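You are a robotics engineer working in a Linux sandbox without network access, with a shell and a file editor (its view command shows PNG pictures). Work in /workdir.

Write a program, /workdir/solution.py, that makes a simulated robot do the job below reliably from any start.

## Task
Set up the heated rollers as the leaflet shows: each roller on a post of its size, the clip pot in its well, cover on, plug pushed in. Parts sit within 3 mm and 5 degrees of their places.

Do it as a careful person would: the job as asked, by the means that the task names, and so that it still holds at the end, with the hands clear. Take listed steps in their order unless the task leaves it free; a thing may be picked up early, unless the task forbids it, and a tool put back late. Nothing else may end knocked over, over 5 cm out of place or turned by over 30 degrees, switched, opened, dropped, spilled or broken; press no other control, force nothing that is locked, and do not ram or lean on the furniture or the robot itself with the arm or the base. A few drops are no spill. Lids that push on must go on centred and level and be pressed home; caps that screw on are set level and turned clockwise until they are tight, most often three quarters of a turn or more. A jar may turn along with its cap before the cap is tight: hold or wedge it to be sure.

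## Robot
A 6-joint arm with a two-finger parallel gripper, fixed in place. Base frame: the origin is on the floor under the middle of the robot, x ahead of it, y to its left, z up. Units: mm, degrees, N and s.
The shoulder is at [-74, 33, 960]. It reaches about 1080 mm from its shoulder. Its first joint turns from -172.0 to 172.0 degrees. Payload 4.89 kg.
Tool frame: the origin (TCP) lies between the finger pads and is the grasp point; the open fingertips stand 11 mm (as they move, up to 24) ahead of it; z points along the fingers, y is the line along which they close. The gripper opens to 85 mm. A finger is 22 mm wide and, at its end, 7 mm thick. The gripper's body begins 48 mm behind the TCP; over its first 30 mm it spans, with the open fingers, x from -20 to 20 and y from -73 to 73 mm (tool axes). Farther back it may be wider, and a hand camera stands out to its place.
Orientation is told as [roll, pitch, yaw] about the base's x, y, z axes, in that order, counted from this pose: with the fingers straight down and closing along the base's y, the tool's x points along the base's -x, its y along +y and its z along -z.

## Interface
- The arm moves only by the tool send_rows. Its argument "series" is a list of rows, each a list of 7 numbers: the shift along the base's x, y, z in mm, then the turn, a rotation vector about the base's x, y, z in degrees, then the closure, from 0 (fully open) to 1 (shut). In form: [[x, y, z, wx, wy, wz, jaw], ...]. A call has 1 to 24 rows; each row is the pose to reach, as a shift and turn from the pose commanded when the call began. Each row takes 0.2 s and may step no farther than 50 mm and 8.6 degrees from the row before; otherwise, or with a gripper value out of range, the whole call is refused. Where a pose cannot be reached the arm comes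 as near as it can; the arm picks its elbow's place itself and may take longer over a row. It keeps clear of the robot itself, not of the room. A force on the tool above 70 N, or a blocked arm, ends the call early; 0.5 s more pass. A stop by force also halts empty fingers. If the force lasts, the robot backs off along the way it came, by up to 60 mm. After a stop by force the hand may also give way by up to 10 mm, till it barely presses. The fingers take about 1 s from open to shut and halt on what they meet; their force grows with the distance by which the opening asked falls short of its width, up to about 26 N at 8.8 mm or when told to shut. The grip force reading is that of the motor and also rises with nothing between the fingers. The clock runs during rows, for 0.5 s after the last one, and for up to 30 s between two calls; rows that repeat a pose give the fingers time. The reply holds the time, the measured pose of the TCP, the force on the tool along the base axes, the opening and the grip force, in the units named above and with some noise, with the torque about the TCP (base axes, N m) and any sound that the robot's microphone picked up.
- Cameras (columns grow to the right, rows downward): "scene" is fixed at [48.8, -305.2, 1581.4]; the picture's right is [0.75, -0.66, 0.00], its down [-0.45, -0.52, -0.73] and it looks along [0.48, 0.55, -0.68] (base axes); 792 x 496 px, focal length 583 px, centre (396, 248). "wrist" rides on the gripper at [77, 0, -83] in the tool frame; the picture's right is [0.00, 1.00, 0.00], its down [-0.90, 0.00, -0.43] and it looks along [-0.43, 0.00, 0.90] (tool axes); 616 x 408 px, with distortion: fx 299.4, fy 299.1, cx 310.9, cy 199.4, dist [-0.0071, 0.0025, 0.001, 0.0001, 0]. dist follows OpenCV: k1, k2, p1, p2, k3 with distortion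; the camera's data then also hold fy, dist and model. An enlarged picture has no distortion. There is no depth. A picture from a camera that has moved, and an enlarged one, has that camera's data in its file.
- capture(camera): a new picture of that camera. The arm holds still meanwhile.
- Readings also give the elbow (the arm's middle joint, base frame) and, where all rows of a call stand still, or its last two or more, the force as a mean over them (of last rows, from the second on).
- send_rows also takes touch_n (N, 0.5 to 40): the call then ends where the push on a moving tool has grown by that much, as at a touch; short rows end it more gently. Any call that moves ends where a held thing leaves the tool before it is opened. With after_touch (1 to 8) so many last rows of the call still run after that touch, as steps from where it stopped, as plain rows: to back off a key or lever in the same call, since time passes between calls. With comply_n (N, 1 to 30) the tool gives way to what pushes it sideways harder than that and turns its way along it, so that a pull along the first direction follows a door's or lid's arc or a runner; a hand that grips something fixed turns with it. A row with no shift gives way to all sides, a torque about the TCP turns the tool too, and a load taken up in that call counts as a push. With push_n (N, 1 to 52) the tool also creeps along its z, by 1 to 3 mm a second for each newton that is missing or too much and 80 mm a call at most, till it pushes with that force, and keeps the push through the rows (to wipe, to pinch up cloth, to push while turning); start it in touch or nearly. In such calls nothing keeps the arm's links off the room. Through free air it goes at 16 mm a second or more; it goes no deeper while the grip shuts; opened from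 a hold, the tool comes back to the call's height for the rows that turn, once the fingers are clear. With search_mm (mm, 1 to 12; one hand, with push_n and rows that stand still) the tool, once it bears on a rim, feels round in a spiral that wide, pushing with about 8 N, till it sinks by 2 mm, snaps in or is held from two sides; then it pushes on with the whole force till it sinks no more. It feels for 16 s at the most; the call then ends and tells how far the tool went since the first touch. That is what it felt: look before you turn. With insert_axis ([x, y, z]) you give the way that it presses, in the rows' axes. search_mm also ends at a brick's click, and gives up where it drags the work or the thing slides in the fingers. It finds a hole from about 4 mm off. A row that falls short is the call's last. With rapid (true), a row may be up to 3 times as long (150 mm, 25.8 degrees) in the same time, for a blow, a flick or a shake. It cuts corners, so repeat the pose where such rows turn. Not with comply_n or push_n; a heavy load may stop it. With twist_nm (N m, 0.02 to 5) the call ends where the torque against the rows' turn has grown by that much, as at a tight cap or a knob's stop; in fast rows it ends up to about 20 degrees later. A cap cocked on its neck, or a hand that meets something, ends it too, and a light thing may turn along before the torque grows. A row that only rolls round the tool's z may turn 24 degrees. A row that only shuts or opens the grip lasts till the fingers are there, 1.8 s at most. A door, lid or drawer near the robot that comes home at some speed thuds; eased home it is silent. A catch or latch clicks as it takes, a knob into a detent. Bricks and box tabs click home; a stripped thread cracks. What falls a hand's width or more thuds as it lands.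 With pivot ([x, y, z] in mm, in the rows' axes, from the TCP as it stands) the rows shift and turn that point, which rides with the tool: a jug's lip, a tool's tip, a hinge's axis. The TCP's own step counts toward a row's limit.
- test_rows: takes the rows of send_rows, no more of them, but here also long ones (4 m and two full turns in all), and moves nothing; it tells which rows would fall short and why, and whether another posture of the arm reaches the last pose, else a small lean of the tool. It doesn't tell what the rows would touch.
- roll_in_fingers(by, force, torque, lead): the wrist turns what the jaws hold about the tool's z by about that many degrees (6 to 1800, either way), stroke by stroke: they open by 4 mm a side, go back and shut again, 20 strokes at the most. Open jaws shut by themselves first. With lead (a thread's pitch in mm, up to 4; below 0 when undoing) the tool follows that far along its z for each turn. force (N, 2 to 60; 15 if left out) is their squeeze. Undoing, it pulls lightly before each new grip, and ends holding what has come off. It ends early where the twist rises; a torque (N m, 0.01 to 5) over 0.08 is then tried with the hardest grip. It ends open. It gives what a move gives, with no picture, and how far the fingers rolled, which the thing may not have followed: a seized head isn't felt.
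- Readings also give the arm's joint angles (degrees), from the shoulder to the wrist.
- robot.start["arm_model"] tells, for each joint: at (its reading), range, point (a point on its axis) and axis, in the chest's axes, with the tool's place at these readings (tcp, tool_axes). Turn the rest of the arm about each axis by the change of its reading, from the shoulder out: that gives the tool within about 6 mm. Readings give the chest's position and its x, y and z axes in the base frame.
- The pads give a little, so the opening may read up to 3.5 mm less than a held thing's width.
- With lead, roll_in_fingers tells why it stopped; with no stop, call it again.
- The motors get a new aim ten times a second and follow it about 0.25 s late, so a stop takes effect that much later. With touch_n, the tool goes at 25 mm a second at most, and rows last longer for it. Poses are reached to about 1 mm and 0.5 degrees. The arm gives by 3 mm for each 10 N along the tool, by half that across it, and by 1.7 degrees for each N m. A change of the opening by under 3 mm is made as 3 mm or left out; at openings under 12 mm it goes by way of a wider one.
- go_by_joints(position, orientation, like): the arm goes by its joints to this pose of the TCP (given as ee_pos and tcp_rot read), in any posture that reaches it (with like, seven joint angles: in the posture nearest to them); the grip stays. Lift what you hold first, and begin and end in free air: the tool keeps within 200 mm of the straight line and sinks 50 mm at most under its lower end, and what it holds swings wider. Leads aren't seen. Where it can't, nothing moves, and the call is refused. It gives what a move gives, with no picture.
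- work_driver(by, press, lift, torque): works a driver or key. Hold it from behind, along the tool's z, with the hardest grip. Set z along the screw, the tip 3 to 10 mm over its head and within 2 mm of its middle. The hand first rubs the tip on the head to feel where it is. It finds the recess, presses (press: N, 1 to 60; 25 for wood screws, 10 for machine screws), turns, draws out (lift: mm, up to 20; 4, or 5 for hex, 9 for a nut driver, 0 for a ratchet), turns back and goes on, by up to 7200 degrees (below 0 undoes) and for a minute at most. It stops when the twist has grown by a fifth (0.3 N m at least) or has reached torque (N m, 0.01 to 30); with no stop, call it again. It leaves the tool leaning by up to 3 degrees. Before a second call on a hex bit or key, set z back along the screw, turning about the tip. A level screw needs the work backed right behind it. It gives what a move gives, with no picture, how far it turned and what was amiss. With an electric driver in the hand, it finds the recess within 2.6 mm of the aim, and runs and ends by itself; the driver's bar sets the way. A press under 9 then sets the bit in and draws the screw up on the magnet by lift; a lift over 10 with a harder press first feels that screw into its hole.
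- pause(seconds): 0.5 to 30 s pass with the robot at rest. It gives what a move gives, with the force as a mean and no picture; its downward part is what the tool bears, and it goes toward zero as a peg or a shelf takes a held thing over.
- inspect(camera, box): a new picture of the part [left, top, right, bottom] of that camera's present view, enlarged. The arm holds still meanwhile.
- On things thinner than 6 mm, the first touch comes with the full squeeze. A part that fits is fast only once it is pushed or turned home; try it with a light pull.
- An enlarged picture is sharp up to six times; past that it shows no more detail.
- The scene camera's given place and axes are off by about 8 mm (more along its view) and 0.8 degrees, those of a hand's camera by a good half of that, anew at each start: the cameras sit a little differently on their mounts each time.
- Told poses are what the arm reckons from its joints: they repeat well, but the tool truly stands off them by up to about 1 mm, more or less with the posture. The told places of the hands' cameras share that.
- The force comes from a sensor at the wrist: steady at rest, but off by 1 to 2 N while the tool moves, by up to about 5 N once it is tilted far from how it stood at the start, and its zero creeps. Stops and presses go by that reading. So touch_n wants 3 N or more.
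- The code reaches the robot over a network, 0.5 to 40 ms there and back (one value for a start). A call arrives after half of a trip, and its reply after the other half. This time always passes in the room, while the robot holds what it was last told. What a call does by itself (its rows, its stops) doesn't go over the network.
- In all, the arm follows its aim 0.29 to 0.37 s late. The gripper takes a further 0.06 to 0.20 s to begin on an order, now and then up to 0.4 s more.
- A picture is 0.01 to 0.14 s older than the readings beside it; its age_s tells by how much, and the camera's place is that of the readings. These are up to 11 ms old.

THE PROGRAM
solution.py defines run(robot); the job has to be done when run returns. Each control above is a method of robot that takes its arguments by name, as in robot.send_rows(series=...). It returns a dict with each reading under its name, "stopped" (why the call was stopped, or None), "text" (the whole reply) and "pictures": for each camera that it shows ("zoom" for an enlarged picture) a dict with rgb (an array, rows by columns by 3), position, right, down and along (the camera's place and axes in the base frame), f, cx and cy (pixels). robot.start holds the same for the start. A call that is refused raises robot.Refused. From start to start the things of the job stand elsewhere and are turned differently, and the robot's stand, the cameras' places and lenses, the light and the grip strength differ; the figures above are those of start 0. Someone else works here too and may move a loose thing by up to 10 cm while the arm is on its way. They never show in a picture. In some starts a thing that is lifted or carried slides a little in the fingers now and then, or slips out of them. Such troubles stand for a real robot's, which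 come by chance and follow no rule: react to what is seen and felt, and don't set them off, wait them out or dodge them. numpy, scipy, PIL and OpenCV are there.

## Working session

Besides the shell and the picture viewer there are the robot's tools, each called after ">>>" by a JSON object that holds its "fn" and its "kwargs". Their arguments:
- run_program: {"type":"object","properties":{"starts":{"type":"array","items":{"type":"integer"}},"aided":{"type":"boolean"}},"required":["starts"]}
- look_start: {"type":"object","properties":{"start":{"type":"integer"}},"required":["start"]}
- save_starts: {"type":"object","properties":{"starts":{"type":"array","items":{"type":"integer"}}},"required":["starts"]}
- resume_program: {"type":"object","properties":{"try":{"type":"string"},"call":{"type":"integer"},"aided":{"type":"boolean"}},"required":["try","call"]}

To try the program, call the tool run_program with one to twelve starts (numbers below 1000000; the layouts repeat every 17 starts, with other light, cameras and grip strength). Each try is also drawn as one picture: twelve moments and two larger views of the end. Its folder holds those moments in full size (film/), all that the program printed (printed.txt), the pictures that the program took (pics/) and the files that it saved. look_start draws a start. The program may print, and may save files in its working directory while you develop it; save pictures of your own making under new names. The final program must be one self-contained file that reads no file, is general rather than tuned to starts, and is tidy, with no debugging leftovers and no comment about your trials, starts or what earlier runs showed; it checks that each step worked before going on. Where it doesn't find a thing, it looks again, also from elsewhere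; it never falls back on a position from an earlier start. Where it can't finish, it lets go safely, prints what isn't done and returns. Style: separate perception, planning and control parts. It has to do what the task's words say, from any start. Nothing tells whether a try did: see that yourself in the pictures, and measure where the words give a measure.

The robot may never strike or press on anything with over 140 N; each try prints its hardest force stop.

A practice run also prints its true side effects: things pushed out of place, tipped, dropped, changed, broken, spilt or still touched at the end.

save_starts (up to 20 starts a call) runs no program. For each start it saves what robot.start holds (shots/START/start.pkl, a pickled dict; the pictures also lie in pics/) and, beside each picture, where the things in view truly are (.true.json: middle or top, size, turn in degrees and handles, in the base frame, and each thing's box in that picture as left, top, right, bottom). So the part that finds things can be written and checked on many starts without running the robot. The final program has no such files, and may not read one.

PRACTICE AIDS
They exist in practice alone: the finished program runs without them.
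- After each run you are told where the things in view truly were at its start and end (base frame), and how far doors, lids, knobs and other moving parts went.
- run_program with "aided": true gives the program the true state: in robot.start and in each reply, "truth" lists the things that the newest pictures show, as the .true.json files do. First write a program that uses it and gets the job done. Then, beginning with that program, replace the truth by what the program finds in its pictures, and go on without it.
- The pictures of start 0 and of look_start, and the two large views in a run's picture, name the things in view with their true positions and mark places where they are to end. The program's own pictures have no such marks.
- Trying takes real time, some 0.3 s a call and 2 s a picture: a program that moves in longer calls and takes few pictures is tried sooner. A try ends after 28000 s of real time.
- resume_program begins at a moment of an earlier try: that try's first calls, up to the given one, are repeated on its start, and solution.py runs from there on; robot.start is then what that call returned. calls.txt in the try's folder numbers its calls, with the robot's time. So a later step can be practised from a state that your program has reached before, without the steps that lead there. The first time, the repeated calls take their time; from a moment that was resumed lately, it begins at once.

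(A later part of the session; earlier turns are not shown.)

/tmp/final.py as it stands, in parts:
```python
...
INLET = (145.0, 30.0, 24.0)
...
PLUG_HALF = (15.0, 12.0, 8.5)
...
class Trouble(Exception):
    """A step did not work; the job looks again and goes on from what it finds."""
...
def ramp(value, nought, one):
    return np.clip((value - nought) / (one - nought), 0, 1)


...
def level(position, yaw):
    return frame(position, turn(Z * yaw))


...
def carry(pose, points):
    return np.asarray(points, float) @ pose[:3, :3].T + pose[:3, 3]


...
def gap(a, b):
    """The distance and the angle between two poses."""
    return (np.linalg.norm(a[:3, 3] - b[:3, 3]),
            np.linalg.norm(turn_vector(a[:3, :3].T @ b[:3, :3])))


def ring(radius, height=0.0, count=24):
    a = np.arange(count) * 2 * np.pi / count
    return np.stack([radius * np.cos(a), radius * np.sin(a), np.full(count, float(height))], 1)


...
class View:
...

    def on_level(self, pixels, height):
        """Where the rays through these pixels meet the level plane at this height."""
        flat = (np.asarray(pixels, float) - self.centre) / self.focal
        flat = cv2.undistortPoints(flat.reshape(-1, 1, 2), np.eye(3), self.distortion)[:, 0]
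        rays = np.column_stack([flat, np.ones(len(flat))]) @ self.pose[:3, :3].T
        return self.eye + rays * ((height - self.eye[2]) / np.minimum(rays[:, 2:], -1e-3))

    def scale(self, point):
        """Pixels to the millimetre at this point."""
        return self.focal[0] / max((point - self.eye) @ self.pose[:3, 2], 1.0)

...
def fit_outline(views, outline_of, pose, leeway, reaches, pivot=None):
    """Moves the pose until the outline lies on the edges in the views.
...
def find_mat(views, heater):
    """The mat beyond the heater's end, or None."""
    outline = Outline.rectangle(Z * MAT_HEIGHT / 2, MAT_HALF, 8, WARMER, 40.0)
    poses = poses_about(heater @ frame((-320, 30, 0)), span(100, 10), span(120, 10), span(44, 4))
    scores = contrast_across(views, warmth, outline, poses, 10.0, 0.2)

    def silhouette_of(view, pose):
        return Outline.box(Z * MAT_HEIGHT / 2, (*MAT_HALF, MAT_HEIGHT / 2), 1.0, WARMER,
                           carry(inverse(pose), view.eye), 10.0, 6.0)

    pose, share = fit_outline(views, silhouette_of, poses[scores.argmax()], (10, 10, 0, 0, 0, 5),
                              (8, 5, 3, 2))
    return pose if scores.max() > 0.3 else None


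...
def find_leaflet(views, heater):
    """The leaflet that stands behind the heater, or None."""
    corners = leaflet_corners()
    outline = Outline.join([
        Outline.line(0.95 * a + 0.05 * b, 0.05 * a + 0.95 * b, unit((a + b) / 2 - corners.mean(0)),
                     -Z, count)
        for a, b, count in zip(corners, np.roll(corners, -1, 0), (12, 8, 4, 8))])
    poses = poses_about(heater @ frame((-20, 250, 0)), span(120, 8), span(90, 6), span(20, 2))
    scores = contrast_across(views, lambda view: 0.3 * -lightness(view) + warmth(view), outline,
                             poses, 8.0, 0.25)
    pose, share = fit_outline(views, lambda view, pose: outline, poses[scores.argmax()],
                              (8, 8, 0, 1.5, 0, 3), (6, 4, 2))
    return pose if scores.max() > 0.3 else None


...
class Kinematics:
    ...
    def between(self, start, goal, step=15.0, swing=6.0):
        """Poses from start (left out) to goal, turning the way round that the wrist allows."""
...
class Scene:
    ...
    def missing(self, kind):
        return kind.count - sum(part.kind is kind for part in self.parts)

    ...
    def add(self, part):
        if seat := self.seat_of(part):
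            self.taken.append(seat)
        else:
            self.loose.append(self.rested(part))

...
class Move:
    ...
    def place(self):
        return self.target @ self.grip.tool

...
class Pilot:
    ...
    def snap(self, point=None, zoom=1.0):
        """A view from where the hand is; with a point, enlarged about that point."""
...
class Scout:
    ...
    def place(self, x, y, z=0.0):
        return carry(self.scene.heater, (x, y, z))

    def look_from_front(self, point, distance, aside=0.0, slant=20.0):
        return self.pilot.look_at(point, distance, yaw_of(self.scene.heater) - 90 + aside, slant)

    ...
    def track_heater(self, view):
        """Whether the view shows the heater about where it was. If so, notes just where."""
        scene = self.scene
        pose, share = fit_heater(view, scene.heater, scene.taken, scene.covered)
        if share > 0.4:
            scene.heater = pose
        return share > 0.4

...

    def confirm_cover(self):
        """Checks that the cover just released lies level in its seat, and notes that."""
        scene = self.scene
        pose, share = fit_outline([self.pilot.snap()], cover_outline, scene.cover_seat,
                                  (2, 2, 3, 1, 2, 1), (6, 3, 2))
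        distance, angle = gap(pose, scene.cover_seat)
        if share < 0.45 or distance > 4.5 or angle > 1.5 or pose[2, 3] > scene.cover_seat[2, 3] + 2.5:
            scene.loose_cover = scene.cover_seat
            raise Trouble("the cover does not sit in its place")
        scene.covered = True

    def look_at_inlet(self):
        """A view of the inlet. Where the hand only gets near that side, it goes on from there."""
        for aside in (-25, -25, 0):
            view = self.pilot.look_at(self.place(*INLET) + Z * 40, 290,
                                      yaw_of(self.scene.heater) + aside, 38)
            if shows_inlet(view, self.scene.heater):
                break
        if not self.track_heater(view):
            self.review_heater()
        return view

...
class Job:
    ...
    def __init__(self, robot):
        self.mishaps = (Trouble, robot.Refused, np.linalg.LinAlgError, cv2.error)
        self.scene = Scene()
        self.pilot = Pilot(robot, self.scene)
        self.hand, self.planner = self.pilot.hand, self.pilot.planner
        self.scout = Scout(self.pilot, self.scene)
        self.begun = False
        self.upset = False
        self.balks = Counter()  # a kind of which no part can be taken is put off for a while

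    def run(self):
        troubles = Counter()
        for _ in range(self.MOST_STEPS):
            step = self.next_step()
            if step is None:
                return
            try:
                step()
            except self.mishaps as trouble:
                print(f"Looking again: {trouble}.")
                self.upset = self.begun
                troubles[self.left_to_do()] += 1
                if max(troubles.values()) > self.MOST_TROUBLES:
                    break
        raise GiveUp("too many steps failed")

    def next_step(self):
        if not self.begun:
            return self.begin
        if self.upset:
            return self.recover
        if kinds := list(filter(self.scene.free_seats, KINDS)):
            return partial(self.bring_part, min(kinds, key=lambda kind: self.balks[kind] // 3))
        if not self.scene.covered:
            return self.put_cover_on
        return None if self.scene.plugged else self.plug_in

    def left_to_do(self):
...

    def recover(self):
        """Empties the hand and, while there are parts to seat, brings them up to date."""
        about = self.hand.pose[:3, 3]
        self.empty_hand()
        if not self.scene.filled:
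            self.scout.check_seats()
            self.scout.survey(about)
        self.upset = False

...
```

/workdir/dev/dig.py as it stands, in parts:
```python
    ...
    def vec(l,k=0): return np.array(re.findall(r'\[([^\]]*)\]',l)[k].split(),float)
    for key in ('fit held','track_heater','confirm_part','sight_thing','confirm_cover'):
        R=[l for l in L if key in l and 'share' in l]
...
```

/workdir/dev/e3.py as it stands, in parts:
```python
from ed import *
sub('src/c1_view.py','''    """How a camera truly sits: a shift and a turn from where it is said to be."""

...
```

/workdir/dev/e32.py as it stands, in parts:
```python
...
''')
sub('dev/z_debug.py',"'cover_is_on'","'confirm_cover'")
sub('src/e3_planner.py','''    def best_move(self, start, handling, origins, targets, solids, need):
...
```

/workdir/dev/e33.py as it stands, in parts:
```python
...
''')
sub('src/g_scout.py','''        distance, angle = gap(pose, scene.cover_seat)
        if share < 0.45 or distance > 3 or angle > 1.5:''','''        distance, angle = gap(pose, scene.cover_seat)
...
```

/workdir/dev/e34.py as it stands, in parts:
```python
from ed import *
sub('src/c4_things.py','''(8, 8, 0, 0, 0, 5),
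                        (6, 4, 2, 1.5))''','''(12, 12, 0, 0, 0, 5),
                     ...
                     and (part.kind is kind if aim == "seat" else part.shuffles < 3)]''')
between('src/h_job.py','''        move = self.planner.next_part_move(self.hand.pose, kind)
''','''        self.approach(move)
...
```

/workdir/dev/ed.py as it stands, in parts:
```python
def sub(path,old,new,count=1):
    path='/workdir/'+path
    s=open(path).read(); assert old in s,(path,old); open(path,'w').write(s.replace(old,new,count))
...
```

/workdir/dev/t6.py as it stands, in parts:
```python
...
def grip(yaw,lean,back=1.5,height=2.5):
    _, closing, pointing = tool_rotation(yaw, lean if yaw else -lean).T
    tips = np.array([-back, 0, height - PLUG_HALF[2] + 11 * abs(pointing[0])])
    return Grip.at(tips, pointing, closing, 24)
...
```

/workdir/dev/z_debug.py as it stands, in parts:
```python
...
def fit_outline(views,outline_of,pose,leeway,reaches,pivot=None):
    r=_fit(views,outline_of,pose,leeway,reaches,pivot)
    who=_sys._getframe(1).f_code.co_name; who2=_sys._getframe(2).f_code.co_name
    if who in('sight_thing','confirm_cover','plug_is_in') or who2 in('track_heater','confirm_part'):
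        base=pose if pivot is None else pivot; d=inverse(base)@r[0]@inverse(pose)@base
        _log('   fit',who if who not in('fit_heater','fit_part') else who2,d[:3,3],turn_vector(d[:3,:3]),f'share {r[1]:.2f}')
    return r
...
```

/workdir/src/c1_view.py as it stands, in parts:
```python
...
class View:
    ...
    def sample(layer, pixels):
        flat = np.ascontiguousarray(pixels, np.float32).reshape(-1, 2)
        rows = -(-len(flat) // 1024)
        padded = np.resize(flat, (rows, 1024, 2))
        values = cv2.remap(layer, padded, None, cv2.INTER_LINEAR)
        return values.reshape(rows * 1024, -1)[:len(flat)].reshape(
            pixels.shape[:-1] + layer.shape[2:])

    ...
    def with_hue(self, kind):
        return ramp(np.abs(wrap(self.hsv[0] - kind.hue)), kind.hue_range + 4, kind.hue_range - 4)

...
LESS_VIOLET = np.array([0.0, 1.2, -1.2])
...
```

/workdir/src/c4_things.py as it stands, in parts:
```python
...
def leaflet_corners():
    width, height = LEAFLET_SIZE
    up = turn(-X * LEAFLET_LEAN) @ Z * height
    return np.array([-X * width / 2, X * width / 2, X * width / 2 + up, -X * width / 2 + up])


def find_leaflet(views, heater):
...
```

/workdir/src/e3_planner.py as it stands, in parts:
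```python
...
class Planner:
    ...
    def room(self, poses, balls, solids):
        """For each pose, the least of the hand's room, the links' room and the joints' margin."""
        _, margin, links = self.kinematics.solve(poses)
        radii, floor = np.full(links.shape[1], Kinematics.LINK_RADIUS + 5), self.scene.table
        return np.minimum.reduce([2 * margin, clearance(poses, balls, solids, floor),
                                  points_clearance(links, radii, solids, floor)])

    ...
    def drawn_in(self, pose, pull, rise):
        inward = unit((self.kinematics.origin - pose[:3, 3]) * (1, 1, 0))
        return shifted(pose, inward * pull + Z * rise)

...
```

```bash
cd /workdir/dev && python3 - <<'E'
from ed import *
between('src/c1_view.py','    def on_level(self','    def scale(self','')
sub('src/c4_things.py','''    pose, share = fit_outline(views, silhouette_of, poses[scores.argmax()], (10, 10, 0, 0, 0, 5),
                              (8, 5, 3, 2))''','''    pose, _ = fit_outline(views, silhouette_of, poses[scores.argmax()], (10, 10, 0, 0, 0, 5),
                          (8, 5, 3, 2))''')
sub('src/c4_things.py','''    pose, share = fit_outline(views, lambda view, pose: outline, poses[scores.argmax()],
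                              (8, 8, 0, 1.5, 0, 3), (6, 4, 2))''','''    pose, _ = fit_outline(views, lambda view, pose: outline, poses[scores.argmax()],
                          (8, 8, 0, 1.5, 0, 3), (6, 4, 2))''')
between('src/g_scout.py','    def confirm_cover(self):','    def look_at_inlet','''    def shows_cover_on(self, view, slack=0.0):
        seat = self.scene.cover_seat
        pose, share = fit_outline([view], cover_outline, seat, (2, 2, 3, 1, 2, 1), (6, 3, 2))
        distance, angle = gap(pose, seat)
        return (share > 0.45 and angle < 1.5 + slack and distance < 4.5 + slack
                and pose[2, 3] - seat[2, 3] < 2.5 + slack)

    def confirm_cover(self):
        """Checks that the cover just released lies level in its seat, and notes that."""
        scene = self.scene
        scene.covered = self.shows_cover_on(self.pilot.snap())
        if not scene.covered:
            scene.loose_cover = scene.cover_seat
            raise Trouble("the cover does not sit in its place")

    def review_cover(self):
        """Checks from well above that the cover is still on."""
        scene = self.scene
        for aside in (0, 60, -60):
            view = self.look_from_front(self.place(0, 0, 100), 340, aside, 15)
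            self.track_heater(view)
            if self.shows_cover_on(view, 1.5):
                return
        scene.covered, scene.loose_cover = False, scene.cover_seat
        raise Trouble("the cover has left its place")

''')
sub('src/h_job.py','''        self.mishaps = (Trouble, robot.Refused, np.linalg.LinAlgError, cv2.error)
''','''        self.mishaps = (Trouble, robot.Refused, ValueError, cv2.error)  # the last two: a bad fit
''')
sub('src/h_job.py','''        self.upset = False
        self.balks''','''        self.upset = False
        self.done = False
        self.balks''')
sub('src/h_job.py','''            step = self.next_step()
            if step is None:
                return
            try:
                step()
''','''            if self.done:
                return
            try:
                self.next_step()()
''')
sub('src/h_job.py','''        return None if self.scene.plugged else self.plug_in
''','''        return self.finish if self.scene.plugged else self.plug_in
''')
sub('src/h_job.py','''    def recover(self):''','''    def finish(self):
        self.scout.review_cover()
        self.done = True

    def recover(self):''')
sub('dev/z_debug.py',"'sight_thing','confirm_cover','plug_is_in'","'sight_thing','shows_cover_on','plug_is_in'")
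sub('dev/dig.py',"'confirm_cover'","'shows_cover_on'")
E
cd ..; sed -n 1,55p src/h_job.py; cat src/*.py > /tmp/final.py; awk 'length($0)>100{print FILENAME": "FNR": "$0}' src/*.py
```

```text
class Job:
    """The steps of the leaflet, each of them checked, and the ways back from a step that failed."""

    MOST_TROUBLES = 8  # with the same things left to do
    MOST_STEPS = 150

    def __init__(self, robot):
        self.mishaps = (Trouble, robot.Refused, ValueError, cv2.error)  # the last two: a bad fit
        self.scene = Scene()
        self.pilot = Pilot(robot, self.scene)
        self.hand, self.planner = self.pilot.hand, self.pilot.planner
        self.scout = Scout(self.pilot, self.scene)
        self.begun = False
        self.upset = False
        self.done = False
        self.balks = Counter()  # a kind of which no part can be taken is put off for a while

    def run(self):
        troubles = Counter()
        for _ in range(self.MOST_STEPS):
            if self.done:
                return
            try:
                self.next_step()()
            except self.mishaps as trouble:
                print(f"Looking again: {trouble}.")
                self.upset = self.begun
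                troubles[self.left_to_do()] += 1
                if max(troubles.values()) > self.MOST_TROUBLES:
                    break
        raise GiveUp("too many steps failed")

    def next_step(self):
        if not self.begun:
            return self.begin
        if self.upset:
            return self.recover
        if kinds := list(filter(self.scene.free_seats, KINDS)):
            return partial(self.bring_part, min(kinds, key=lambda kind: self.balks[kind] // 3))
        if not self.scene.covered:
            return self.put_cover_on
        return self.finish if self.scene.plugged else self.plug_in

    def left_to_do(self):
        scene = self.scene
        left = [f"{len(scene.free_seats(kind))} x {kind.name}" for kind in KINDS
                if scene.free_seats(kind)]
        return ", ".join(left + ["cover"] * (not scene.covered) + ["plug"] * (not scene.plugged))

    # ---- The steps

    def begin(self):
        self.scout.first_look()
src/c1_view.py: 102:         return ramp(value, 0.82, 0.92) * np.maximum(self.with_hue(kind), ramp(saturation, 0.15, 0.1))
src/c3_parts.py: 141:             total += seen * np.log(view.sample(cv2.GaussianBlur(colour, (0, 0), blur), pixels) + 0.03)
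src/c3_parts.py: 182:         face = carry(pose, np.concatenate([ring(share * disc, height, 6) for share in (0.25, 0.55)]))
src/c4_things.py: 7:     shell = Outline.box(Z * COVER_HEIGHT / 2, (*np.subtract(COVER_HALF, 0.5), COVER_HEIGHT / 2), 3.3,
src/e2_grips.py: 54:     grips = [Grip.at(X * bite, X, side * Z, kind.length, 8.0) for side in (1, -1) for bite in (8, 3)]
src/e3_planner.py: 45:         for pull, rise, *backs in itertools.product((90, 30, 200), (30, 110), (0, 90), (0, 90, 160)):
src/e3_planner.py: 48:             yield [first, *(self.drawn_in(pose, pull, height - pose[2, 3]) for pose in (first, last)),
src/e3_planner.py: 61:             poses = np.concatenate([start[None], *(self.kinematics.between(*leg, 12) for leg in legs)])
src/e3_planner.py: 86:             free = (self.room(batch, balls, solids) > 18) & (batch[:, 2, 3] > self.scene.table + 110)
src/e3_planner.py: 217:             self.scene.heater @ level((INLET[0] + away, INLET[1] + aside, PLUG_HALF[2]), 180 + swing)
src/g_scout.py: 68:         return [self.look_from_front(point, *wish) for wish in ((420, 10), (400, 80), (400, -50, 10))]
src/g_scout.py: 156:         """Checks the loose parts, beginning about this point, and looks on until none is missing."""
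src/h_job.py: 82:             self.scene.add(replace(put, shuffles=(part.shuffles + 1) * (abs(put.tilt - part.tilt) < 5)))
src/h_job.py: 209:         """Draws the plug's low end along the table, pressing, until it lies level in the fingers."""
```

```bash
cd /workdir/dev && python3 - <<'E'
from ed import *
sub('src/c1_view.py','''        return ramp(value, 0.82, 0.92) * np.maximum(self.with_hue(kind), ramp(saturation, 0.15, 0.1))
''','''        pale = ramp(saturation, 0.15, 0.1)
        return ramp(value, 0.82, 0.92) * np.maximum(self.with_hue(kind), pale)
''')
sub('src/c3_parts.py','''            total += seen * np.log(view.sample(cv2.GaussianBlur(colour, (0, 0), blur), pixels) + 0.03)
''','''            about = view.sample(cv2.GaussianBlur(colour, (0, 0), blur), pixels)
            total += seen * np.log(about + 0.03)
''')
sub('src/c3_parts.py','''        face = carry(pose, np.concatenate([ring(share * disc, height, 6) for share in (0.25, 0.55)]))
''','''        face = carry(pose, np.concatenate([ring(share * disc, height, 6)
                                           for share in (0.25, 0.55)]))
''')
sub('src/c4_things.py','''COVER_HEIGHT / 2), 3.3,
                        LESS_VIOLET''','''COVER_HEIGHT / 2),
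                        3.3, LESS_VIOLET''')
sub('src/e2_grips.py','''kind.length, 8.0) for side in (1, -1) for bite in (8, 3)]''','''kind.length, 8.0)
             for side in (1, -1) for bite in (8, 3)]''')
sub('src/e3_planner.py','''itertools.product((90, 30, 200), (30, 110), (0, 90), (0, 90, 160)):''','''itertools.product((90, 30, 200), (30, 110), (0, 90),
                                                    (0, 90, 160)):''')
sub('src/e3_planner.py','''            yield [first, *(self.drawn_in(pose, pull, height - pose[2, 3]) for pose in (first, last)),
                   last, goal]
''','''            over = [self.drawn_in(pose, pull, height - pose[2, 3]) for pose in (first, last)]
            yield [first, *over, last, goal]
''')
sub('src/e3_planner.py','''np.concatenate([start[None], *(self.kinematics.between(*leg, 12) for leg in legs)])''','''np.concatenate([start[None],
                                    *(self.kinematics.between(*leg, 12) for leg in legs)])''')
sub('src/e3_planner.py','''            free = (self.room(batch, balls, solids) > 18) & (batch[:, 2, 3] > self.scene.table + 110)
            for pose in batch[free][:3]:''','''            high = batch[:, 2, 3] > self.scene.table + 110
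            for pose in batch[high & (self.room(batch, balls, solids) > 18)][:3]:''')
sub('src/e3_planner.py','''        return np.array([
            self.scene.heater @ level((INLET[0] + away, INLET[1] + aside, PLUG_HALF[2]), 180 + swing)
            for swing, aside, away in places])''','''        return self.scene.heater @ np.array([
            level((INLET[0] + away, INLET[1] + aside, PLUG_HALF[2]), 180 + swing)
            for swing, aside, away in places])''')
sub('src/g_scout.py','''        return [self.look_from_front(point, *wish) for wish in ((420, 10), (400, 80), (400, -50, 10))]''','''        return [self.look_from_front(point, *wish)
                for wish in ((420, 10), (400, 80), (400, -50, 10))]''')
sub('src/g_scout.py','"""Checks the loose parts, beginning about this point, and looks on until none is missing."""','"""Checks the loose parts, first about this point, and looks on until none is missing."""')
sub('src/h_job.py','''            self.scene.add(replace(put, shuffles=(part.shuffles + 1) * (abs(put.tilt - part.tilt) < 5)))
''','''            put.shuffles = part.shuffles + 1 if abs(put.tilt - part.tilt) < 5 else 0
            self.scene.add(put)
''')
sub('src/h_job.py','''"""Draws the plug's low end along the table, pressing, until it lies level in the fingers."""''','''"""Draws the plug's low end along the table, pressing, until it lies level in the grip."""''')
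sub('src/h_job.py','''            try:
                self.next_step()()
''','''            step = self.next_step()
            try:
                step()
''')
E
cd ..; awk 'length($0)>100{print FILENAME": "FNR": "$0}' src/*.py; bash dev/mkdev.sh; python3 -c "import solution"
```

```text
(no output)
```

>>> {"fn": "run_program", "kwargs": {"starts": [512,513,515,516,525,517,534,526,524,521,510,520]}}

```text
start 512: the program ran to its end; ended at 421 s after 246 calls; force stops 0; side effects: none; picture: runs/020_start512/film.png
truly, at the start (base frame, mm): large hair roller middle [664.0, 506.0, 779.0], turned -111.0 degrees; large hair roller middle [732.0, 409.0, 779.0], turned -90.0 degrees; large hair roller middle [600.0, 342.0, 779.0], turned -90.0 degrees; large hair roller middle [661.0, 307.0, 779.0], turned -8.0 degrees; medium hair roller middle [483.0, 469.0, 771.0], turned -175.0 degrees; medium hair roller middle [678.0, 228.0, 776.0], turned -163.0 degrees; medium hair roller middle [746.0, 243.0, 779.0], turned -87.0 degrees; medium hair roller middle [666.0, 409.0, 779.0], turned -90.0 degrees; small hair roller middle [600.0, 409.0, 779.0], turned -90.0 degrees; small hair roller middle [600.0, 275.0, 779.0], turned -90.0 degrees; small hair roller middle [696.0, 455.0, 779.0], turned -169.0 degrees; small hair roller middle [727.0, 311.0, 779.0], turned 106.0 degrees; clip pot middle [820.0, 396.0, 778.0], turned -153.0 degrees; roller cover middle [588.0, -299.0, 791.0], turned 92.0 degrees; heater plug middle [804.0, -160.0, 748.0], turned 90.0 degrees
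truly, at the end (base frame, mm): large hair roller middle [701.0, 6.0, 829.0], turned -125.0 degrees; large hair roller middle [701.0, 62.0, 829.0], turned -120.0 degrees; large hair roller middle [701.0, 173.0, 829.0], turned -105.0 degrees; large hair roller middle [701.0, 118.0, 829.0], turned -22.0 degrees; medium hair roller middle [652.0, 6.0, 829.0], turned 169.0 degrees; medium hair roller middle [652.0, 173.0, 829.0], turned -99.0 degrees; medium hair roller middle [652.0, 61.0, 829.0], turned -133.0 degrees; medium hair roller middle [652.0, 118.0, 829.0], turned -120.0 degrees; small hair roller middle [607.0, 6.0, 829.0], turned -105.0 degrees; small hair roller middle [606.0, 117.0, 829.0], turned -105.0 degrees; small hair roller middle [607.0, 61.0, 829.0], turned 160.0 degrees; small hair roller middle [607.0, 173.0, 829.0], turned 90.0 degrees; clip pot middle [654.0, -47.0, 820.0], turned 162.0 degrees; roller cover middle [655.0, 61.0, 841.0], turned 90.0 degrees; heater plug middle [685.0, -93.0, 764.0], turned 0.0 degrees; roller heater middle [655.0, 60.0, 793.0], turned -90.0 degrees
Done: rollers and pot seated, cover on, plug in.

start 513: the program ran to its end; ended at 428 s after 261 calls; force stops 0; side effects: none; picture: runs/020_start513/film.png
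truly, at the start (base frame, mm): large hair roller middle [701.0, 528.0, 779.0], turned 11.0 degrees; large hair roller middle [632.0, 658.0, 779.0], turned -90.0 degrees; large hair roller middle [500.0, 591.0, 779.0], turned -90.0 degrees; large hair roller middle [566.0, 591.0, 779.0], turned -90.0 degrees; medium hair roller middle [409.0, 733.0, 771.0], turned -130.0 degrees; medium hair roller middle [566.0, 524.0, 779.0], turned -90.0 degrees; medium hair roller middle [647.0, 561.0, 779.0], turned 172.0 degrees; medium hair roller middle [566.0, 658.0, 779.0], turned -90.0 degrees; small hair roller middle [500.0, 658.0, 779.0], turned -90.0 degrees; small hair roller middle [500.0, 524.0, 779.0], turned -90.0 degrees; small hair roller middle [616.0, 752.0, 779.0], turned 3.0 degrees; small hair roller middle [554.0, 473.0, 775.0], turned -89.0 degrees; clip pot middle [705.0, 596.0, 778.0], turned 176.0 degrees; roller cover middle [507.0, -74.0, 791.0], turned 8.0 degrees; heater plug middle [704.0, 90.0, 748.0], turned 90.0 degrees
truly, at the end (base frame, mm): large hair roller middle [601.0, 367.0, 829.0], turned 11.0 degrees; large hair roller middle [601.0, 256.0, 829.0], turned -90.0 degrees; large hair roller middle [601.0, 311.0, 829.0], turned -120.0 degrees; large hair roller middle [601.0, 423.0, 829.0], turned -60.0 degrees; medium hair roller middle [552.0, 255.0, 829.0], turned -136.0 degrees; medium hair roller middle [552.0, 311.0, 829.0], turned -120.0 degrees; medium hair roller middle [552.0, 423.0, 829.0], turned 157.0 degrees; medium hair roller middle [552.0, 367.0, 829.0], turned -105.0 degrees; small hair roller middle [507.0, 312.0, 829.0], turned -119.0 degrees; small hair roller middle [507.0, 255.0, 829.0], turned -105.0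 degrees; small hair roller middle [507.0, 367.0, 829.0], turned -11.0 degrees; small hair roller middle [507.0, 423.0, 829.0], turned -30.0 degrees; clip pot middle [555.0, 202.0, 820.0], turned 151.0 degrees; roller cover middle [556.0, 310.0, 841.0], turned 90.0 degrees; heater plug middle [585.0, 156.0, 764.0], turned 1.0 degrees; roller heater middle [555.0, 310.0, 793.0], turned -90.0 degrees
Looking again: the fingers did not close on the large roller.
Done: rollers and pot seated, cover on, plug in.

start 515: the program ran to its end; ended at 387 s after 237 calls; force stops 0; side effects: none; picture: runs/020_start515/film.png
truly, at the start (base frame, mm): large hair roller middle [576.0, 571.0, 779.0], turned 141.0 degrees; large hair roller middle [632.0, 508.0, 779.0], turned -90.0 degrees; large hair roller middle [500.0, 441.0, 779.0], turned -90.0 degrees; large hair roller middle [566.0, 441.0, 779.0], turned -90.0 degrees; medium hair roller middle [315.0, 571.0, 771.0], turned 84.0 degrees; medium hair roller middle [566.0, 374.0, 779.0], turned -90.0 degrees; medium hair roller middle [632.0, 374.0, 779.0], turned -90.0 degrees; medium hair roller middle [566.0, 508.0, 779.0], turned -90.0 degrees; small hair roller middle [500.0, 508.0, 779.0], turned -90.0 degrees; small hair roller middle [493.0, 389.0, 779.0], turned -156.0 degrees; small hair roller middle [691.0, 570.0, 779.0], turned -134.0 degrees; small hair roller middle [655.0, 437.0, 779.0], turned 129.0 degrees; clip pot middle [704.0, 491.0, 778.0], turned -93.0 degrees; roller cover middle [627.0, -190.0, 791.0], turned 8.0 degrees; heater plug middle [704.0, -60.0, 748.0], turned 90.0 degrees; roller heater middle [555.0, 160.0, 793.0], turned -90.0 degrees
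truly, at the end (base frame, mm): large hair roller middle [601.0, 218.0, 829.0], turned 111.0 degrees; large hair roller middle [601.0, 162.0, 829.0], turned -120.0 degrees; large hair roller middle [601.0, 273.0, 829.0], turned -90.0 degrees; large hair roller middle [601.0, 106.0, 829.0], turned -89.0 degrees; medium hair roller middle [552.0, 161.0, 829.0], turned 24.0 degrees; medium hair roller middle [551.0, 217.0, 829.0], turned -105.0 degrees; medium hair roller middle [552.0, 105.0, 829.0], turned -89.0 degrees; medium hair roller middle [551.0, 273.0, 829.0], turned -120.0 degrees; small hair roller middle [507.0, 106.0, 829.0], turned -120.0 degrees; small hair roller middle [507.0, 273.0, 829.0], turned -171.0 degrees; small hair roller middle [507.0, 161.0, 829.0], turned -165.0 degrees; small hair roller middle [507.0, 217.0, 829.0], turned 114.0 degrees; clip pot middle [555.0, 53.0, 820.0], turned -138.0 degrees; roller cover middle [555.0, 160.0, 841.0], turned 90.0 degrees; heater plug middle [586.0, 6.0, 764.0], turned 3.0 degrees; roller heater middle [555.0, 160.0, 793.0], turned -90.0 degrees
Done: rollers and pot seated, cover on, plug in.

start 516: the program ran to its end; ended at 448 s after 265 calls; force stops 0; side effects: none; picture: runs/020_start516/film.png
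truly, at the start (base frame, mm): large hair roller middle [688.0, 561.0, 779.0], turned -91.0 degrees; large hair roller middle [644.0, 483.0, 779.0], turned -71.0 degrees; large hair roller middle [499.0, 433.0, 779.0], turned -90.0 degrees; large hair roller middle [565.0, 432.0, 779.0], turned -90.0 degrees; medium hair roller middle [476.0, 583.0, 779.0], turned -31.0 degrees; medium hair roller middle [564.0, 365.0, 779.0], turned -90.0 degrees; medium hair roller middle [625.0, 378.0, 779.0], turned 48.0 degrees; medium hair roller middle [565.0, 499.0, 779.0], turned -90.0 degrees; small hair roller middle [499.0, 500.0, 779.0], turned -90.0 degrees; small hair roller middle [498.0, 366.0, 779.0], turned -90.0 degrees; small hair roller middle [563.0, 555.0, 779.0], turned 19.0 degrees; small hair roller middle [631.0, 432.0, 779.0], turned -90.0 degrees; clip pot middle [752.0, 340.0, 774.0], turned -94.0 degrees; roller cover middle [493.0, -182.0, 791.0], turned 105.0 degrees; heater plug middle [704.0, -60.0, 748.0], turned 90.0 degrees
truly, at the end (base frame, mm): large hair roller middle [601.0, 162.0, 829.0], turned -121.0 degrees; large hair roller middle [601.0, 274.0, 829.0], turned -57.0 degrees; large hair roller middle [601.0, 218.0, 829.0], turned -120.0 degrees; large hair roller middle [601.0, 105.0, 829.0], turned -90.0 degrees; medium hair roller middle [552.0, 217.0, 829.0], turned -61.0 degrees; medium hair roller middle [552.0, 106.0, 829.0], turned -90.0 degrees; medium hair roller middle [552.0, 273.0, 829.0], turned 62.0 degrees; medium hair roller middle [552.0, 161.0, 829.0], turned -120.0 degrees; small hair roller middle [507.0, 217.0, 829.0], turned -75.0 degrees; small hair roller middle [507.0, 105.0, 829.0], turned -105.0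 degrees; small hair roller middle [507.0, 273.0, 829.0], turned -18.0 degrees; small hair roller middle [507.0, 161.0, 829.0], turned -121.0 degrees; clip pot middle [556.0, 52.0, 820.0], turned -120.0 degrees; roller cover middle [555.0, 160.0, 841.0], turned -90.0 degrees; heater plug middle [586.0, 6.0, 764.0], turned 1.0 degrees; roller heater middle [555.0, 160.0, 793.0], turned -90.0 degrees
Looking again: a move ended early (stopped in row 4: the held thing left the tool; the commanded pose is now the measured one).
Done: rollers and pot seated, cover on, plug in.

start 525: the program ran to its end; ended at 489 s after 287 calls; force stops 0; side effects: none; picture: runs/020_start525/film.png
truly, at the start (base frame, mm): large hair roller middle [687.0, 795.0, 779.0], turned -22.0 degrees; large hair roller middle [673.0, 709.0, 779.0], turned -87.0 degrees; large hair roller middle [545.0, 634.0, 779.0], turned -87.0 degrees; large hair roller middle [611.0, 638.0, 779.0], turned -87.0 degrees; medium hair roller middle [417.0, 775.0, 771.0], turned -146.0 degrees; medium hair roller middle [614.0, 571.0, 779.0], turned -87.0 degrees; medium hair roller middle [669.0, 578.0, 779.0], turned 107.0 degrees; medium hair roller middle [607.0, 705.0, 779.0], turned -87.0 degrees; small hair roller middle [541.0, 701.0, 779.0], turned -87.0 degrees; small hair roller middle [557.0, 579.0, 779.0], turned 178.0 degrees; small hair roller middle [769.0, 679.0, 779.0], turned 85.0 degrees; small hair roller middle [677.0, 642.0, 779.0], turned -87.0 degrees; clip pot middle [781.0, 566.0, 778.0], turned -28.0 degrees; roller cover middle [604.0, -20.0, 791.0], turned -22.0 degrees; heater plug middle [754.0, 140.0, 748.0], turned 90.0 degrees; roller heater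 middle [605.0, 360.0, 793.0], turned -90.0 degrees
truly, at the end (base frame, mm): large hair roller middle [651.0, 473.0, 829.0], turned -114.0 degrees; large hair roller middle [651.0, 418.0, 829.0], turned -126.0 degrees; large hair roller middle [651.0, 306.0, 829.0], turned -147.0 degrees; large hair roller middle [651.0, 362.0, 829.0], turned -117.0 degrees; medium hair roller middle [602.0, 417.0, 829.0], turned -177.0 degrees; medium hair roller middle [601.0, 361.0, 829.0], turned -110.0 degrees; medium hair roller middle [602.0, 473.0, 829.0], turned 92.0 degrees; medium hair roller middle [601.0, 305.0, 829.0], turned -87.0 degrees; small hair roller middle [557.0, 418.0, 829.0], turned -102.0 degrees; small hair roller middle [557.0, 305.0, 829.0], turned 164.0 degrees; small hair roller middle [557.0, 473.0, 829.0], turned 85.0 degrees; small hair roller middle [557.0, 361.0, 829.0], turned -102.0 degrees; clip pot middle [605.0, 253.0, 820.0], turned -12.0 degrees; roller cover middle [606.0, 361.0, 841.0], turned 90.0 degrees; heater plug middle [635.0, 207.0, 764.0], turned 0.0 degrees; roller heater middle [605.0, 360.0, 793.0], turned -90.0 degrees
Done: rollers and pot seated, cover on, plug in.

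start 517: the program ran to its end; ended at 518 s after 293 calls; force stops 0; side effects: none; picture: runs/020_start517/film.png
truly, at the start (base frame, mm): large hair roller middle [669.0, -72.0, 779.0], turned -143.0 degrees; large hair roller middle [682.0, -141.0, 779.0], turned -90.0 degrees; large hair roller middle [538.0, -195.0, 779.0], turned 103.0 degrees; large hair roller middle [616.0, -208.0, 779.0], turned -90.0 degrees; medium hair roller middle [467.0, -105.0, 771.0], turned 61.0 degrees; medium hair roller middle [603.0, -322.0, 776.0], turned -85.0 degrees; medium hair roller middle [707.0, -292.0, 779.0], turned -173.0 degrees; medium hair roller middle [600.0, -262.0, 779.0], turned -9.0 degrees; small hair roller middle [610.0, -153.0, 779.0], turned -50.0 degrees; small hair roller middle [530.0, -276.0, 779.0], turned -3.0 degrees; small hair roller middle [749.0, -50.0, 779.0], turned 172.0 degrees; small hair roller middle [559.0, -327.0, 775.0], turned -103.0 degrees; clip pot middle [750.0, -200.0, 778.0], turned 65.0 degrees; roller cover middle [671.0, -838.0, 791.0], turned 178.0 degrees; heater plug middle [754.0, -710.0, 748.0], turned 90.0 degrees; roller heater middle [605.0, -490.0, 793.0], turned -90.0 degrees
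truly, at the end (base frame, mm): large hair roller middle [651.0, -488.0, 829.0], turned -173.0 degrees; large hair roller middle [651.0, -545.0, 829.0], turned -90.0 degrees; large hair roller middle [651.0, -433.0, 829.0], turned 88.0 degrees; large hair roller middle [651.0, -377.0, 829.0], turned -75.0 degrees; medium hair roller middle [602.0, -489.0, 829.0], turned 45.0 degrees; medium hair roller middle [602.0, -377.0, 829.0], turned -108.0 degrees; medium hair roller middle [602.0, -545.0, 829.0], turned -173.0 degrees; medium hair roller middle [602.0, -433.0, 829.0], turned -24.0 degrees; small hair roller middle [557.0, -545.0, 829.0], turned -81.0 degrees; small hair roller middle [557.0, -489.0, 829.0], turned -18.0 degrees; small hair roller middle [557.0, -433.0, 829.0], turned 126.0 degrees; small hair roller middle [557.0, -376.0, 829.0], turned -40.0 degrees; clip pot middle [605.0, -598.0, 820.0], turned 20.0 degrees; roller cover middle [605.0, -491.0, 841.0], turned 90.0 degrees; heater plug middle [635.0, -643.0, 764.0], turned 0.0 degrees; roller heater middle [605.0, -490.0, 793.0], turned -90.0 degrees
Looking again: a move ended early (stopped in row 2: the held thing left the tool; the commanded pose is now the measured one).
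Done: rollers and pot seated, cover on, plug in.

start 534: the program ran to its end; ended at 517 s after 284 calls; force stops 0; side effects: none; picture: runs/020_start534/film.png
truly, at the start (base frame, mm): large hair roller middle [669.0, -72.0, 779.0], turned -143.0 degrees; large hair roller middle [682.0, -141.0, 779.0], turned -90.0 degrees; large hair roller middle [538.0, -195.0, 779.0], turned 103.0 degrees; large hair roller middle [616.0, -208.0, 779.0], turned -90.0 degrees; medium hair roller middle [467.0, -105.0, 771.0], turned 61.0 degrees; medium hair roller middle [603.0, -322.0, 776.0], turned -85.0 degrees; medium hair roller middle [707.0, -292.0, 779.0], turned -173.0 degrees; medium hair roller middle [600.0, -262.0, 779.0], turned -9.0 degrees; small hair roller middle [610.0, -153.0, 779.0], turned -50.0 degrees; small hair roller middle [530.0, -276.0, 779.0], turned -3.0 degrees; small hair roller middle [749.0, -50.0, 779.0], turned 172.0 degrees; small hair roller middle [559.0, -327.0, 775.0], turned -103.0 degrees; clip pot middle [750.0, -200.0, 778.0], turned 65.0 degrees; roller cover middle [671.0, -838.0, 791.0], turned 178.0 degrees; heater plug middle [754.0, -710.0, 748.0], turned 90.0 degrees
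truly, at the end (base frame, mm): large hair roller middle [651.0, -544.0, 829.0], turned -157.0 degrees; large hair roller middle [651.0, -432.0, 829.0], turned -120.0 degrees; large hair roller middle [651.0, -489.0, 829.0], turned 89.0 degrees; large hair roller middle [651.0, -377.0, 829.0], turned -75.0 degrees; medium hair roller middle [602.0, -489.0, 829.0], turned 46.0 degrees; medium hair roller middle [602.0, -377.0, 829.0], turned -102.0 degrees; medium hair roller middle [602.0, -545.0, 829.0], turned -173.0 degrees; medium hair roller middle [602.0, -433.0, 829.0], turned -24.0 degrees; small hair roller middle [557.0, -544.0, 829.0], turned -80.0 degrees; small hair roller middle [557.0, -489.0, 829.0], turned -19.0 degrees; small hair roller middle [557.0, -433.0, 829.0], turned 126.0 degrees; small hair roller middle [557.0, -377.0, 829.0], turned -37.0 degrees; clip pot middle [605.0, -597.0, 820.0], turned 21.0 degrees; roller cover middle [605.0, -490.0, 841.0], turned 90.0 degrees; heater plug middle [635.0, -644.0, 764.0], turned 0.0 degrees; roller heater middle [605.0, -490.0, 793.0], turned -90.0 degrees
Done: rollers and pot seated, cover on, plug in.

start 526: the program ran to its end; ended at 610 s after 322 calls; force stops 0; side effects: none; picture: runs/020_start526/film.png
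truly, at the start (base frame, mm): large hair roller middle [528.0, 847.0, 758.0], turned 5.0 degrees; large hair roller middle [616.0, 704.0, 779.0], turned 176.0 degrees; large hair roller middle [440.0, 620.0, 758.0], turned -98.0 degrees; large hair roller middle [566.0, 641.0, 779.0], turned -90.0 degrees; medium hair roller middle [418.0, 775.0, 771.0], turned 70.0 degrees; medium hair roller middle [566.0, 574.0, 779.0], turned -90.0 degrees; medium hair roller middle [632.0, 574.0, 779.0], turned -90.0 degrees; medium hair roller middle [551.0, 707.0, 779.0], turned 163.0 degrees; small hair roller middle [500.0, 708.0, 779.0], turned -90.0 degrees; small hair roller middle [503.0, 546.0, 779.0], turned -62.0 degrees; small hair roller middle [694.0, 500.0, 752.0], turned 178.0 degrees; small hair roller middle [650.0, 642.0, 779.0], turned 93.0 degrees; clip pot middle [720.0, 729.0, 778.0], turned -70.0 degrees; roller cover middle [571.0, -38.0, 791.0], turned -5.0 degrees; heater plug middle [704.0, 140.0, 748.0], turned 90.0 degrees; roller heater middle [555.0, 360.0, 793.0], turned -90.0 degrees
truly, at the end (base frame, mm): large hair roller middle [601.0, 473.0, 829.0], turned 138.0 degrees; large hair roller middle [601.0, 361.0, 829.0], turned 147.0 degrees; large hair roller middle [601.0, 417.0, 829.0], turned 156.0 degrees; large hair roller middle [601.0, 306.0, 829.0], turned -90.0 degrees; medium hair roller middle [552.0, 361.0, 829.0], turned 40.0 degrees; medium hair roller middle [552.0, 417.0, 829.0], turned -105.0 degrees; medium hair roller middle [552.0, 306.0, 829.0], turned -105.0 degrees; medium hair roller middle [552.0, 473.0, 829.0], turned 148.0 degrees; small hair roller middle [507.0, 305.0, 829.0], turned -121.0 degrees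; small hair roller middle [507.0, 361.0, 829.0], turned -91.0 degrees; small hair roller middle [507.0, 473.0, 829.0], turned -16.0 degrees; small hair roller middle [507.0, 417.0, 829.0], turned 78.0 degrees; clip pot middle [554.0, 252.0, 820.0], turned -100.0 degrees; roller cover middle [555.0, 361.0, 841.0], turned 90.0 degrees; heater plug middle [585.0, 206.0, 764.0], turned 0.0 degrees; roller heater middle [555.0, 360.0, 793.0], turned -90.0 degrees
Done: rollers and pot seated, cover on, plug in.

start 524: the program ran to its end; ended at 604 s after 330 calls; force stops 0; side effects: none; picture: runs/020_start524/film.png
truly, at the start (base frame, mm): large hair roller middle [784.0, 750.0, 758.0], turned -3.0 degrees; large hair roller middle [726.0, 592.0, 779.0], turned -2.0 degrees; large hair roller middle [600.0, 541.0, 779.0], turned -90.0 degrees; large hair roller middle [666.0, 541.0, 779.0], turned -90.0 degrees; medium hair roller middle [534.0, 680.0, 756.0], turned 88.0 degrees; medium hair roller middle [662.0, 428.0, 777.0], turned -6.0 degrees; medium hair roller middle [747.0, 447.0, 779.0], turned -133.0 degrees; medium hair roller middle [666.0, 608.0, 779.0], turned -90.0 degrees; small hair roller middle [606.0, 599.0, 779.0], turned 44.0 degrees; small hair roller middle [600.0, 474.0, 779.0], turned -90.0 degrees; small hair roller middle [717.0, 747.0, 752.0], turned 3.0 degrees; small hair roller middle [732.0, 541.0, 779.0], turned -90.0 degrees; clip pot middle [807.0, 569.0, 778.0], turned -95.0 degrees; roller cover middle [612.0, -79.0, 791.0], turned -71.0 degrees; heater plug middle [804.0, 40.0, 748.0], turned 90.0 degrees; roller heater middle [655.0, 260.0, 793.0], turned -90.0 degrees
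truly, at the end (base frame, mm): large hair roller middle [701.0, 373.0, 829.0], turned -104.0 degrees; large hair roller middle [701.0, 318.0, 829.0], turned -2.0 degrees; large hair roller middle [701.0, 261.0, 829.0], turned -105.0 degrees; large hair roller middle [701.0, 205.0, 829.0], turned -90.0 degrees; medium hair roller middle [652.0, 261.0, 829.0], turned -39.0 degrees; medium hair roller middle [652.0, 373.0, 829.0], turned 53.0 degrees; medium hair roller middle [652.0, 317.0, 829.0], turned -147.0 degrees; medium hair roller middle [652.0, 205.0, 829.0], turned -120.0 degrees; small hair roller middle [607.0, 205.0, 829.0], turned 14.0 degrees; small hair roller middle [607.0, 317.0, 829.0], turned -105.0 degrees; small hair roller middle [607.0, 373.0, 829.0], turned 41.0 degrees; small hair roller middle [607.0, 261.0, 829.0], turned -105.0 degrees; clip pot middle [656.0, 152.0, 820.0], turned -170.0 degrees; roller cover middle [655.0, 261.0, 841.0], turned 90.0 degrees; heater plug middle [685.0, 107.0, 764.0], turned 0.0 degrees; roller heater middle [655.0, 260.0, 793.0], turned -90.0 degrees
Done: rollers and pot seated, cover on, plug in.

start 521: the program ran to its end; ended at 459 s after 273 calls; force stops 0; side effects: none; picture: runs/020_start521/film.png
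truly, at the start (base frame, mm): large hair roller middle [732.0, 534.0, 779.0], turned -37.0 degrees; large hair roller middle [632.0, 559.0, 779.0], turned -90.0 degrees; large hair roller middle [500.0, 492.0, 779.0], turned -90.0 degrees; large hair roller middle [566.0, 492.0, 779.0], turned -90.0 degrees; medium hair roller middle [500.0, 626.0, 779.0], turned -90.0 degrees; medium hair roller middle [566.0, 425.0, 779.0], turned -90.0 degrees; medium hair roller middle [632.0, 425.0, 779.0], turned -90.0 degrees; medium hair roller middle [566.0, 559.0, 779.0], turned -90.0 degrees; small hair roller middle [500.0, 559.0, 779.0], turned -90.0 degrees; small hair roller middle [506.0, 442.0, 779.0], turned -10.0 degrees; small hair roller middle [660.0, 698.0, 752.0], turned -177.0 degrees; small hair roller middle [632.0, 492.0, 779.0], turned -90.0 degrees; clip pot middle [696.0, 405.0, 778.0], turned -102.0 degrees; roller cover middle [544.0, -189.0, 791.0], turned 3.0 degrees; heater plug middle [704.0, -10.0, 748.0], turned 90.0 degrees; roller heater middle [555.0, 210.0, 793.0], turned -90.0 degrees
truly, at the end (base frame, mm): large hair roller middle [602.0, 155.0, 829.0], turned -36.0 degrees; large hair roller middle [601.0, 212.0, 829.0], turned -120.0 degrees; large hair roller middle [601.0, 324.0, 829.0], turned -90.0 degrees; large hair roller middle [600.0, 267.0, 829.0], turned -120.0 degrees; medium hair roller middle [552.0, 268.0, 829.0], turned -120.0 degrees; medium hair roller middle [552.0, 156.0, 829.0], turned -90.0 degrees; medium hair roller middle [552.0, 211.0, 829.0], turned -120.0 degrees; medium hair roller middle [552.0, 323.0, 829.0], turned -120.0 degrees; small hair roller middle [507.0, 212.0, 829.0], turned -120.0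 degrees; small hair roller middle [507.0, 267.0, 829.0], turned -24.0 degrees; small hair roller middle [507.0, 323.0, 829.0], turned -151.0 degrees; small hair roller middle [507.0, 155.0, 829.0], turned -105.0 degrees; clip pot middle [556.0, 102.0, 820.0], turned -132.0 degrees; roller cover middle [555.0, 209.0, 841.0], turned 90.0 degrees; heater plug middle [585.0, 57.0, 764.0], turned 1.0 degrees; roller heater middle [555.0, 210.0, 793.0], turned -90.0 degrees
Done: rollers and pot seated, cover on, plug in.

start 510: the program ran to its end; ended at 489 s after 277 calls; force stops 0; side effects: none; picture: runs/020_start510/film.png
truly, at the start (base frame, mm): large hair roller middle [594.0, 748.0, 779.0], turned 125.0 degrees; large hair roller middle [632.0, 658.0, 779.0], turned -90.0 degrees; large hair roller middle [500.0, 591.0, 779.0], turned -90.0 degrees; large hair roller middle [583.0, 577.0, 779.0], turned 86.0 degrees; medium hair roller middle [380.0, 695.0, 771.0], turned -53.0 degrees; medium hair roller middle [572.0, 509.0, 779.0], turned 31.0 degrees; medium hair roller middle [645.0, 512.0, 779.0], turned -155.0 degrees; medium hair roller middle [566.0, 658.0, 779.0], turned -90.0 degrees; small hair roller middle [500.0, 658.0, 779.0], turned -90.0 degrees; small hair roller middle [510.0, 497.0, 779.0], turned 36.0 degrees; small hair roller middle [769.0, 667.0, 752.0], turned 89.0 degrees; small hair roller middle [632.0, 591.0, 779.0], turned -90.0 degrees; clip pot middle [708.0, 521.0, 778.0], turned -90.0 degrees; roller cover middle [561.0, -45.0, 791.0], turned 2.0 degrees; heater plug middle [704.0, 90.0, 748.0], turned 90.0 degrees; roller heater middle [555.0, 310.0, 793.0], turned -90.0 degrees
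truly, at the end (base frame, mm): large hair roller middle [600.0, 423.0, 829.0], turned 94.0 degrees; large hair roller middle [601.0, 367.0, 829.0], turned -120.0 degrees; large hair roller middle [601.0, 312.0, 829.0], turned -119.0 degrees; large hair roller middle [601.0, 255.0, 829.0], turned 71.0 degrees; medium hair roller middle [552.0, 367.0, 829.0], turned -84.0 degrees; medium hair roller middle [552.0, 423.0, 829.0], turned 16.0 degrees; medium hair roller middle [552.0, 311.0, 829.0], turned -169.0 degrees; medium hair roller middle [552.0, 255.0, 829.0], turned -91.0 degrees; small hair roller middle [507.0, 311.0, 829.0], turned -120.0 degrees; small hair roller middle [507.0, 255.0, 829.0], turned 20.0 degrees; small hair roller middle [507.0, 423.0, 829.0], turned 80.0 degrees; small hair roller middle [507.0, 367.0, 829.0], turned -106.0 degrees; clip pot middle [555.0, 203.0, 820.0], turned -120.0 degrees; roller cover middle [555.0, 310.0, 841.0], turned -90.0 degrees; heater plug middle [585.0, 156.0, 764.0], turned 1.0 degrees; roller heater middle [555.0, 310.0, 793.0], turned -90.0 degrees
Done: rollers and pot seated, cover on, plug in.

start 520: the program ran to its end; ended at 420 s after 252 calls; force stops 0; side effects: none; picture: runs/020_start520/film.png
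truly, at the start (base frame, mm): large hair roller middle [699.0, 701.0, 779.0], turned 16.0 degrees; large hair roller middle [632.0, 659.0, 779.0], turned -90.0 degrees; large hair roller middle [500.0, 592.0, 779.0], turned -90.0 degrees; large hair roller middle [562.0, 611.0, 779.0], turned -91.0 degrees; medium hair roller middle [498.0, 740.0, 779.0], turned 52.0 degrees; medium hair roller middle [576.0, 496.0, 779.0], turned 49.0 degrees; medium hair roller middle [632.0, 525.0, 779.0], turned -90.0 degrees; medium hair roller middle [566.0, 659.0, 779.0], turned -90.0 degrees; small hair roller middle [500.0, 659.0, 779.0], turned -90.0 degrees; small hair roller middle [512.0, 517.0, 779.0], turned 174.0 degrees; small hair roller middle [684.0, 623.0, 779.0], turned 126.0 degrees; small hair roller middle [632.0, 592.0, 779.0], turned -90.0 degrees; clip pot middle [746.0, 474.0, 774.0], turned 180.0 degrees; roller cover middle [502.0, -16.0, 791.0], turned 75.0 degrees; heater plug middle [704.0, 90.0, 748.0], turned 90.0 degrees
truly, at the end (base frame, mm): large hair roller middle [600.0, 424.0, 829.0], turned -44.0 degrees; large hair roller middle [601.0, 256.0, 829.0], turned -90.0 degrees; large hair roller middle [601.0, 312.0, 829.0], turned -120.0 degrees; large hair roller middle [601.0, 368.0, 829.0], turned -76.0 degrees; medium hair roller middle [551.0, 367.0, 829.0], turned 22.0 degrees; medium hair roller middle [551.0, 423.0, 829.0], turned 64.0 degrees; medium hair roller middle [552.0, 312.0, 829.0], turned -105.0 degrees; medium hair roller middle [551.0, 255.0, 829.0], turned -90.0 degrees; small hair roller middle [506.0, 424.0, 829.0], turned -105.0 degrees; small hair roller middle [507.0, 255.0, 829.0], turned 159.0 degrees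; small hair roller middle [507.0, 311.0, 829.0], turned 110.0 degrees; small hair roller middle [507.0, 367.0, 829.0], turned -105.0 degrees; clip pot middle [555.0, 202.0, 820.0], turned -161.0 degrees; roller cover middle [555.0, 311.0, 841.0], turned 90.0 degrees; heater plug middle [585.0, 157.0, 764.0], turned 1.0 degrees; roller heater middle [555.0, 310.0, 793.0], turned -90.0 degrees
Done: rollers and pot seated, cover on, plug in.
```

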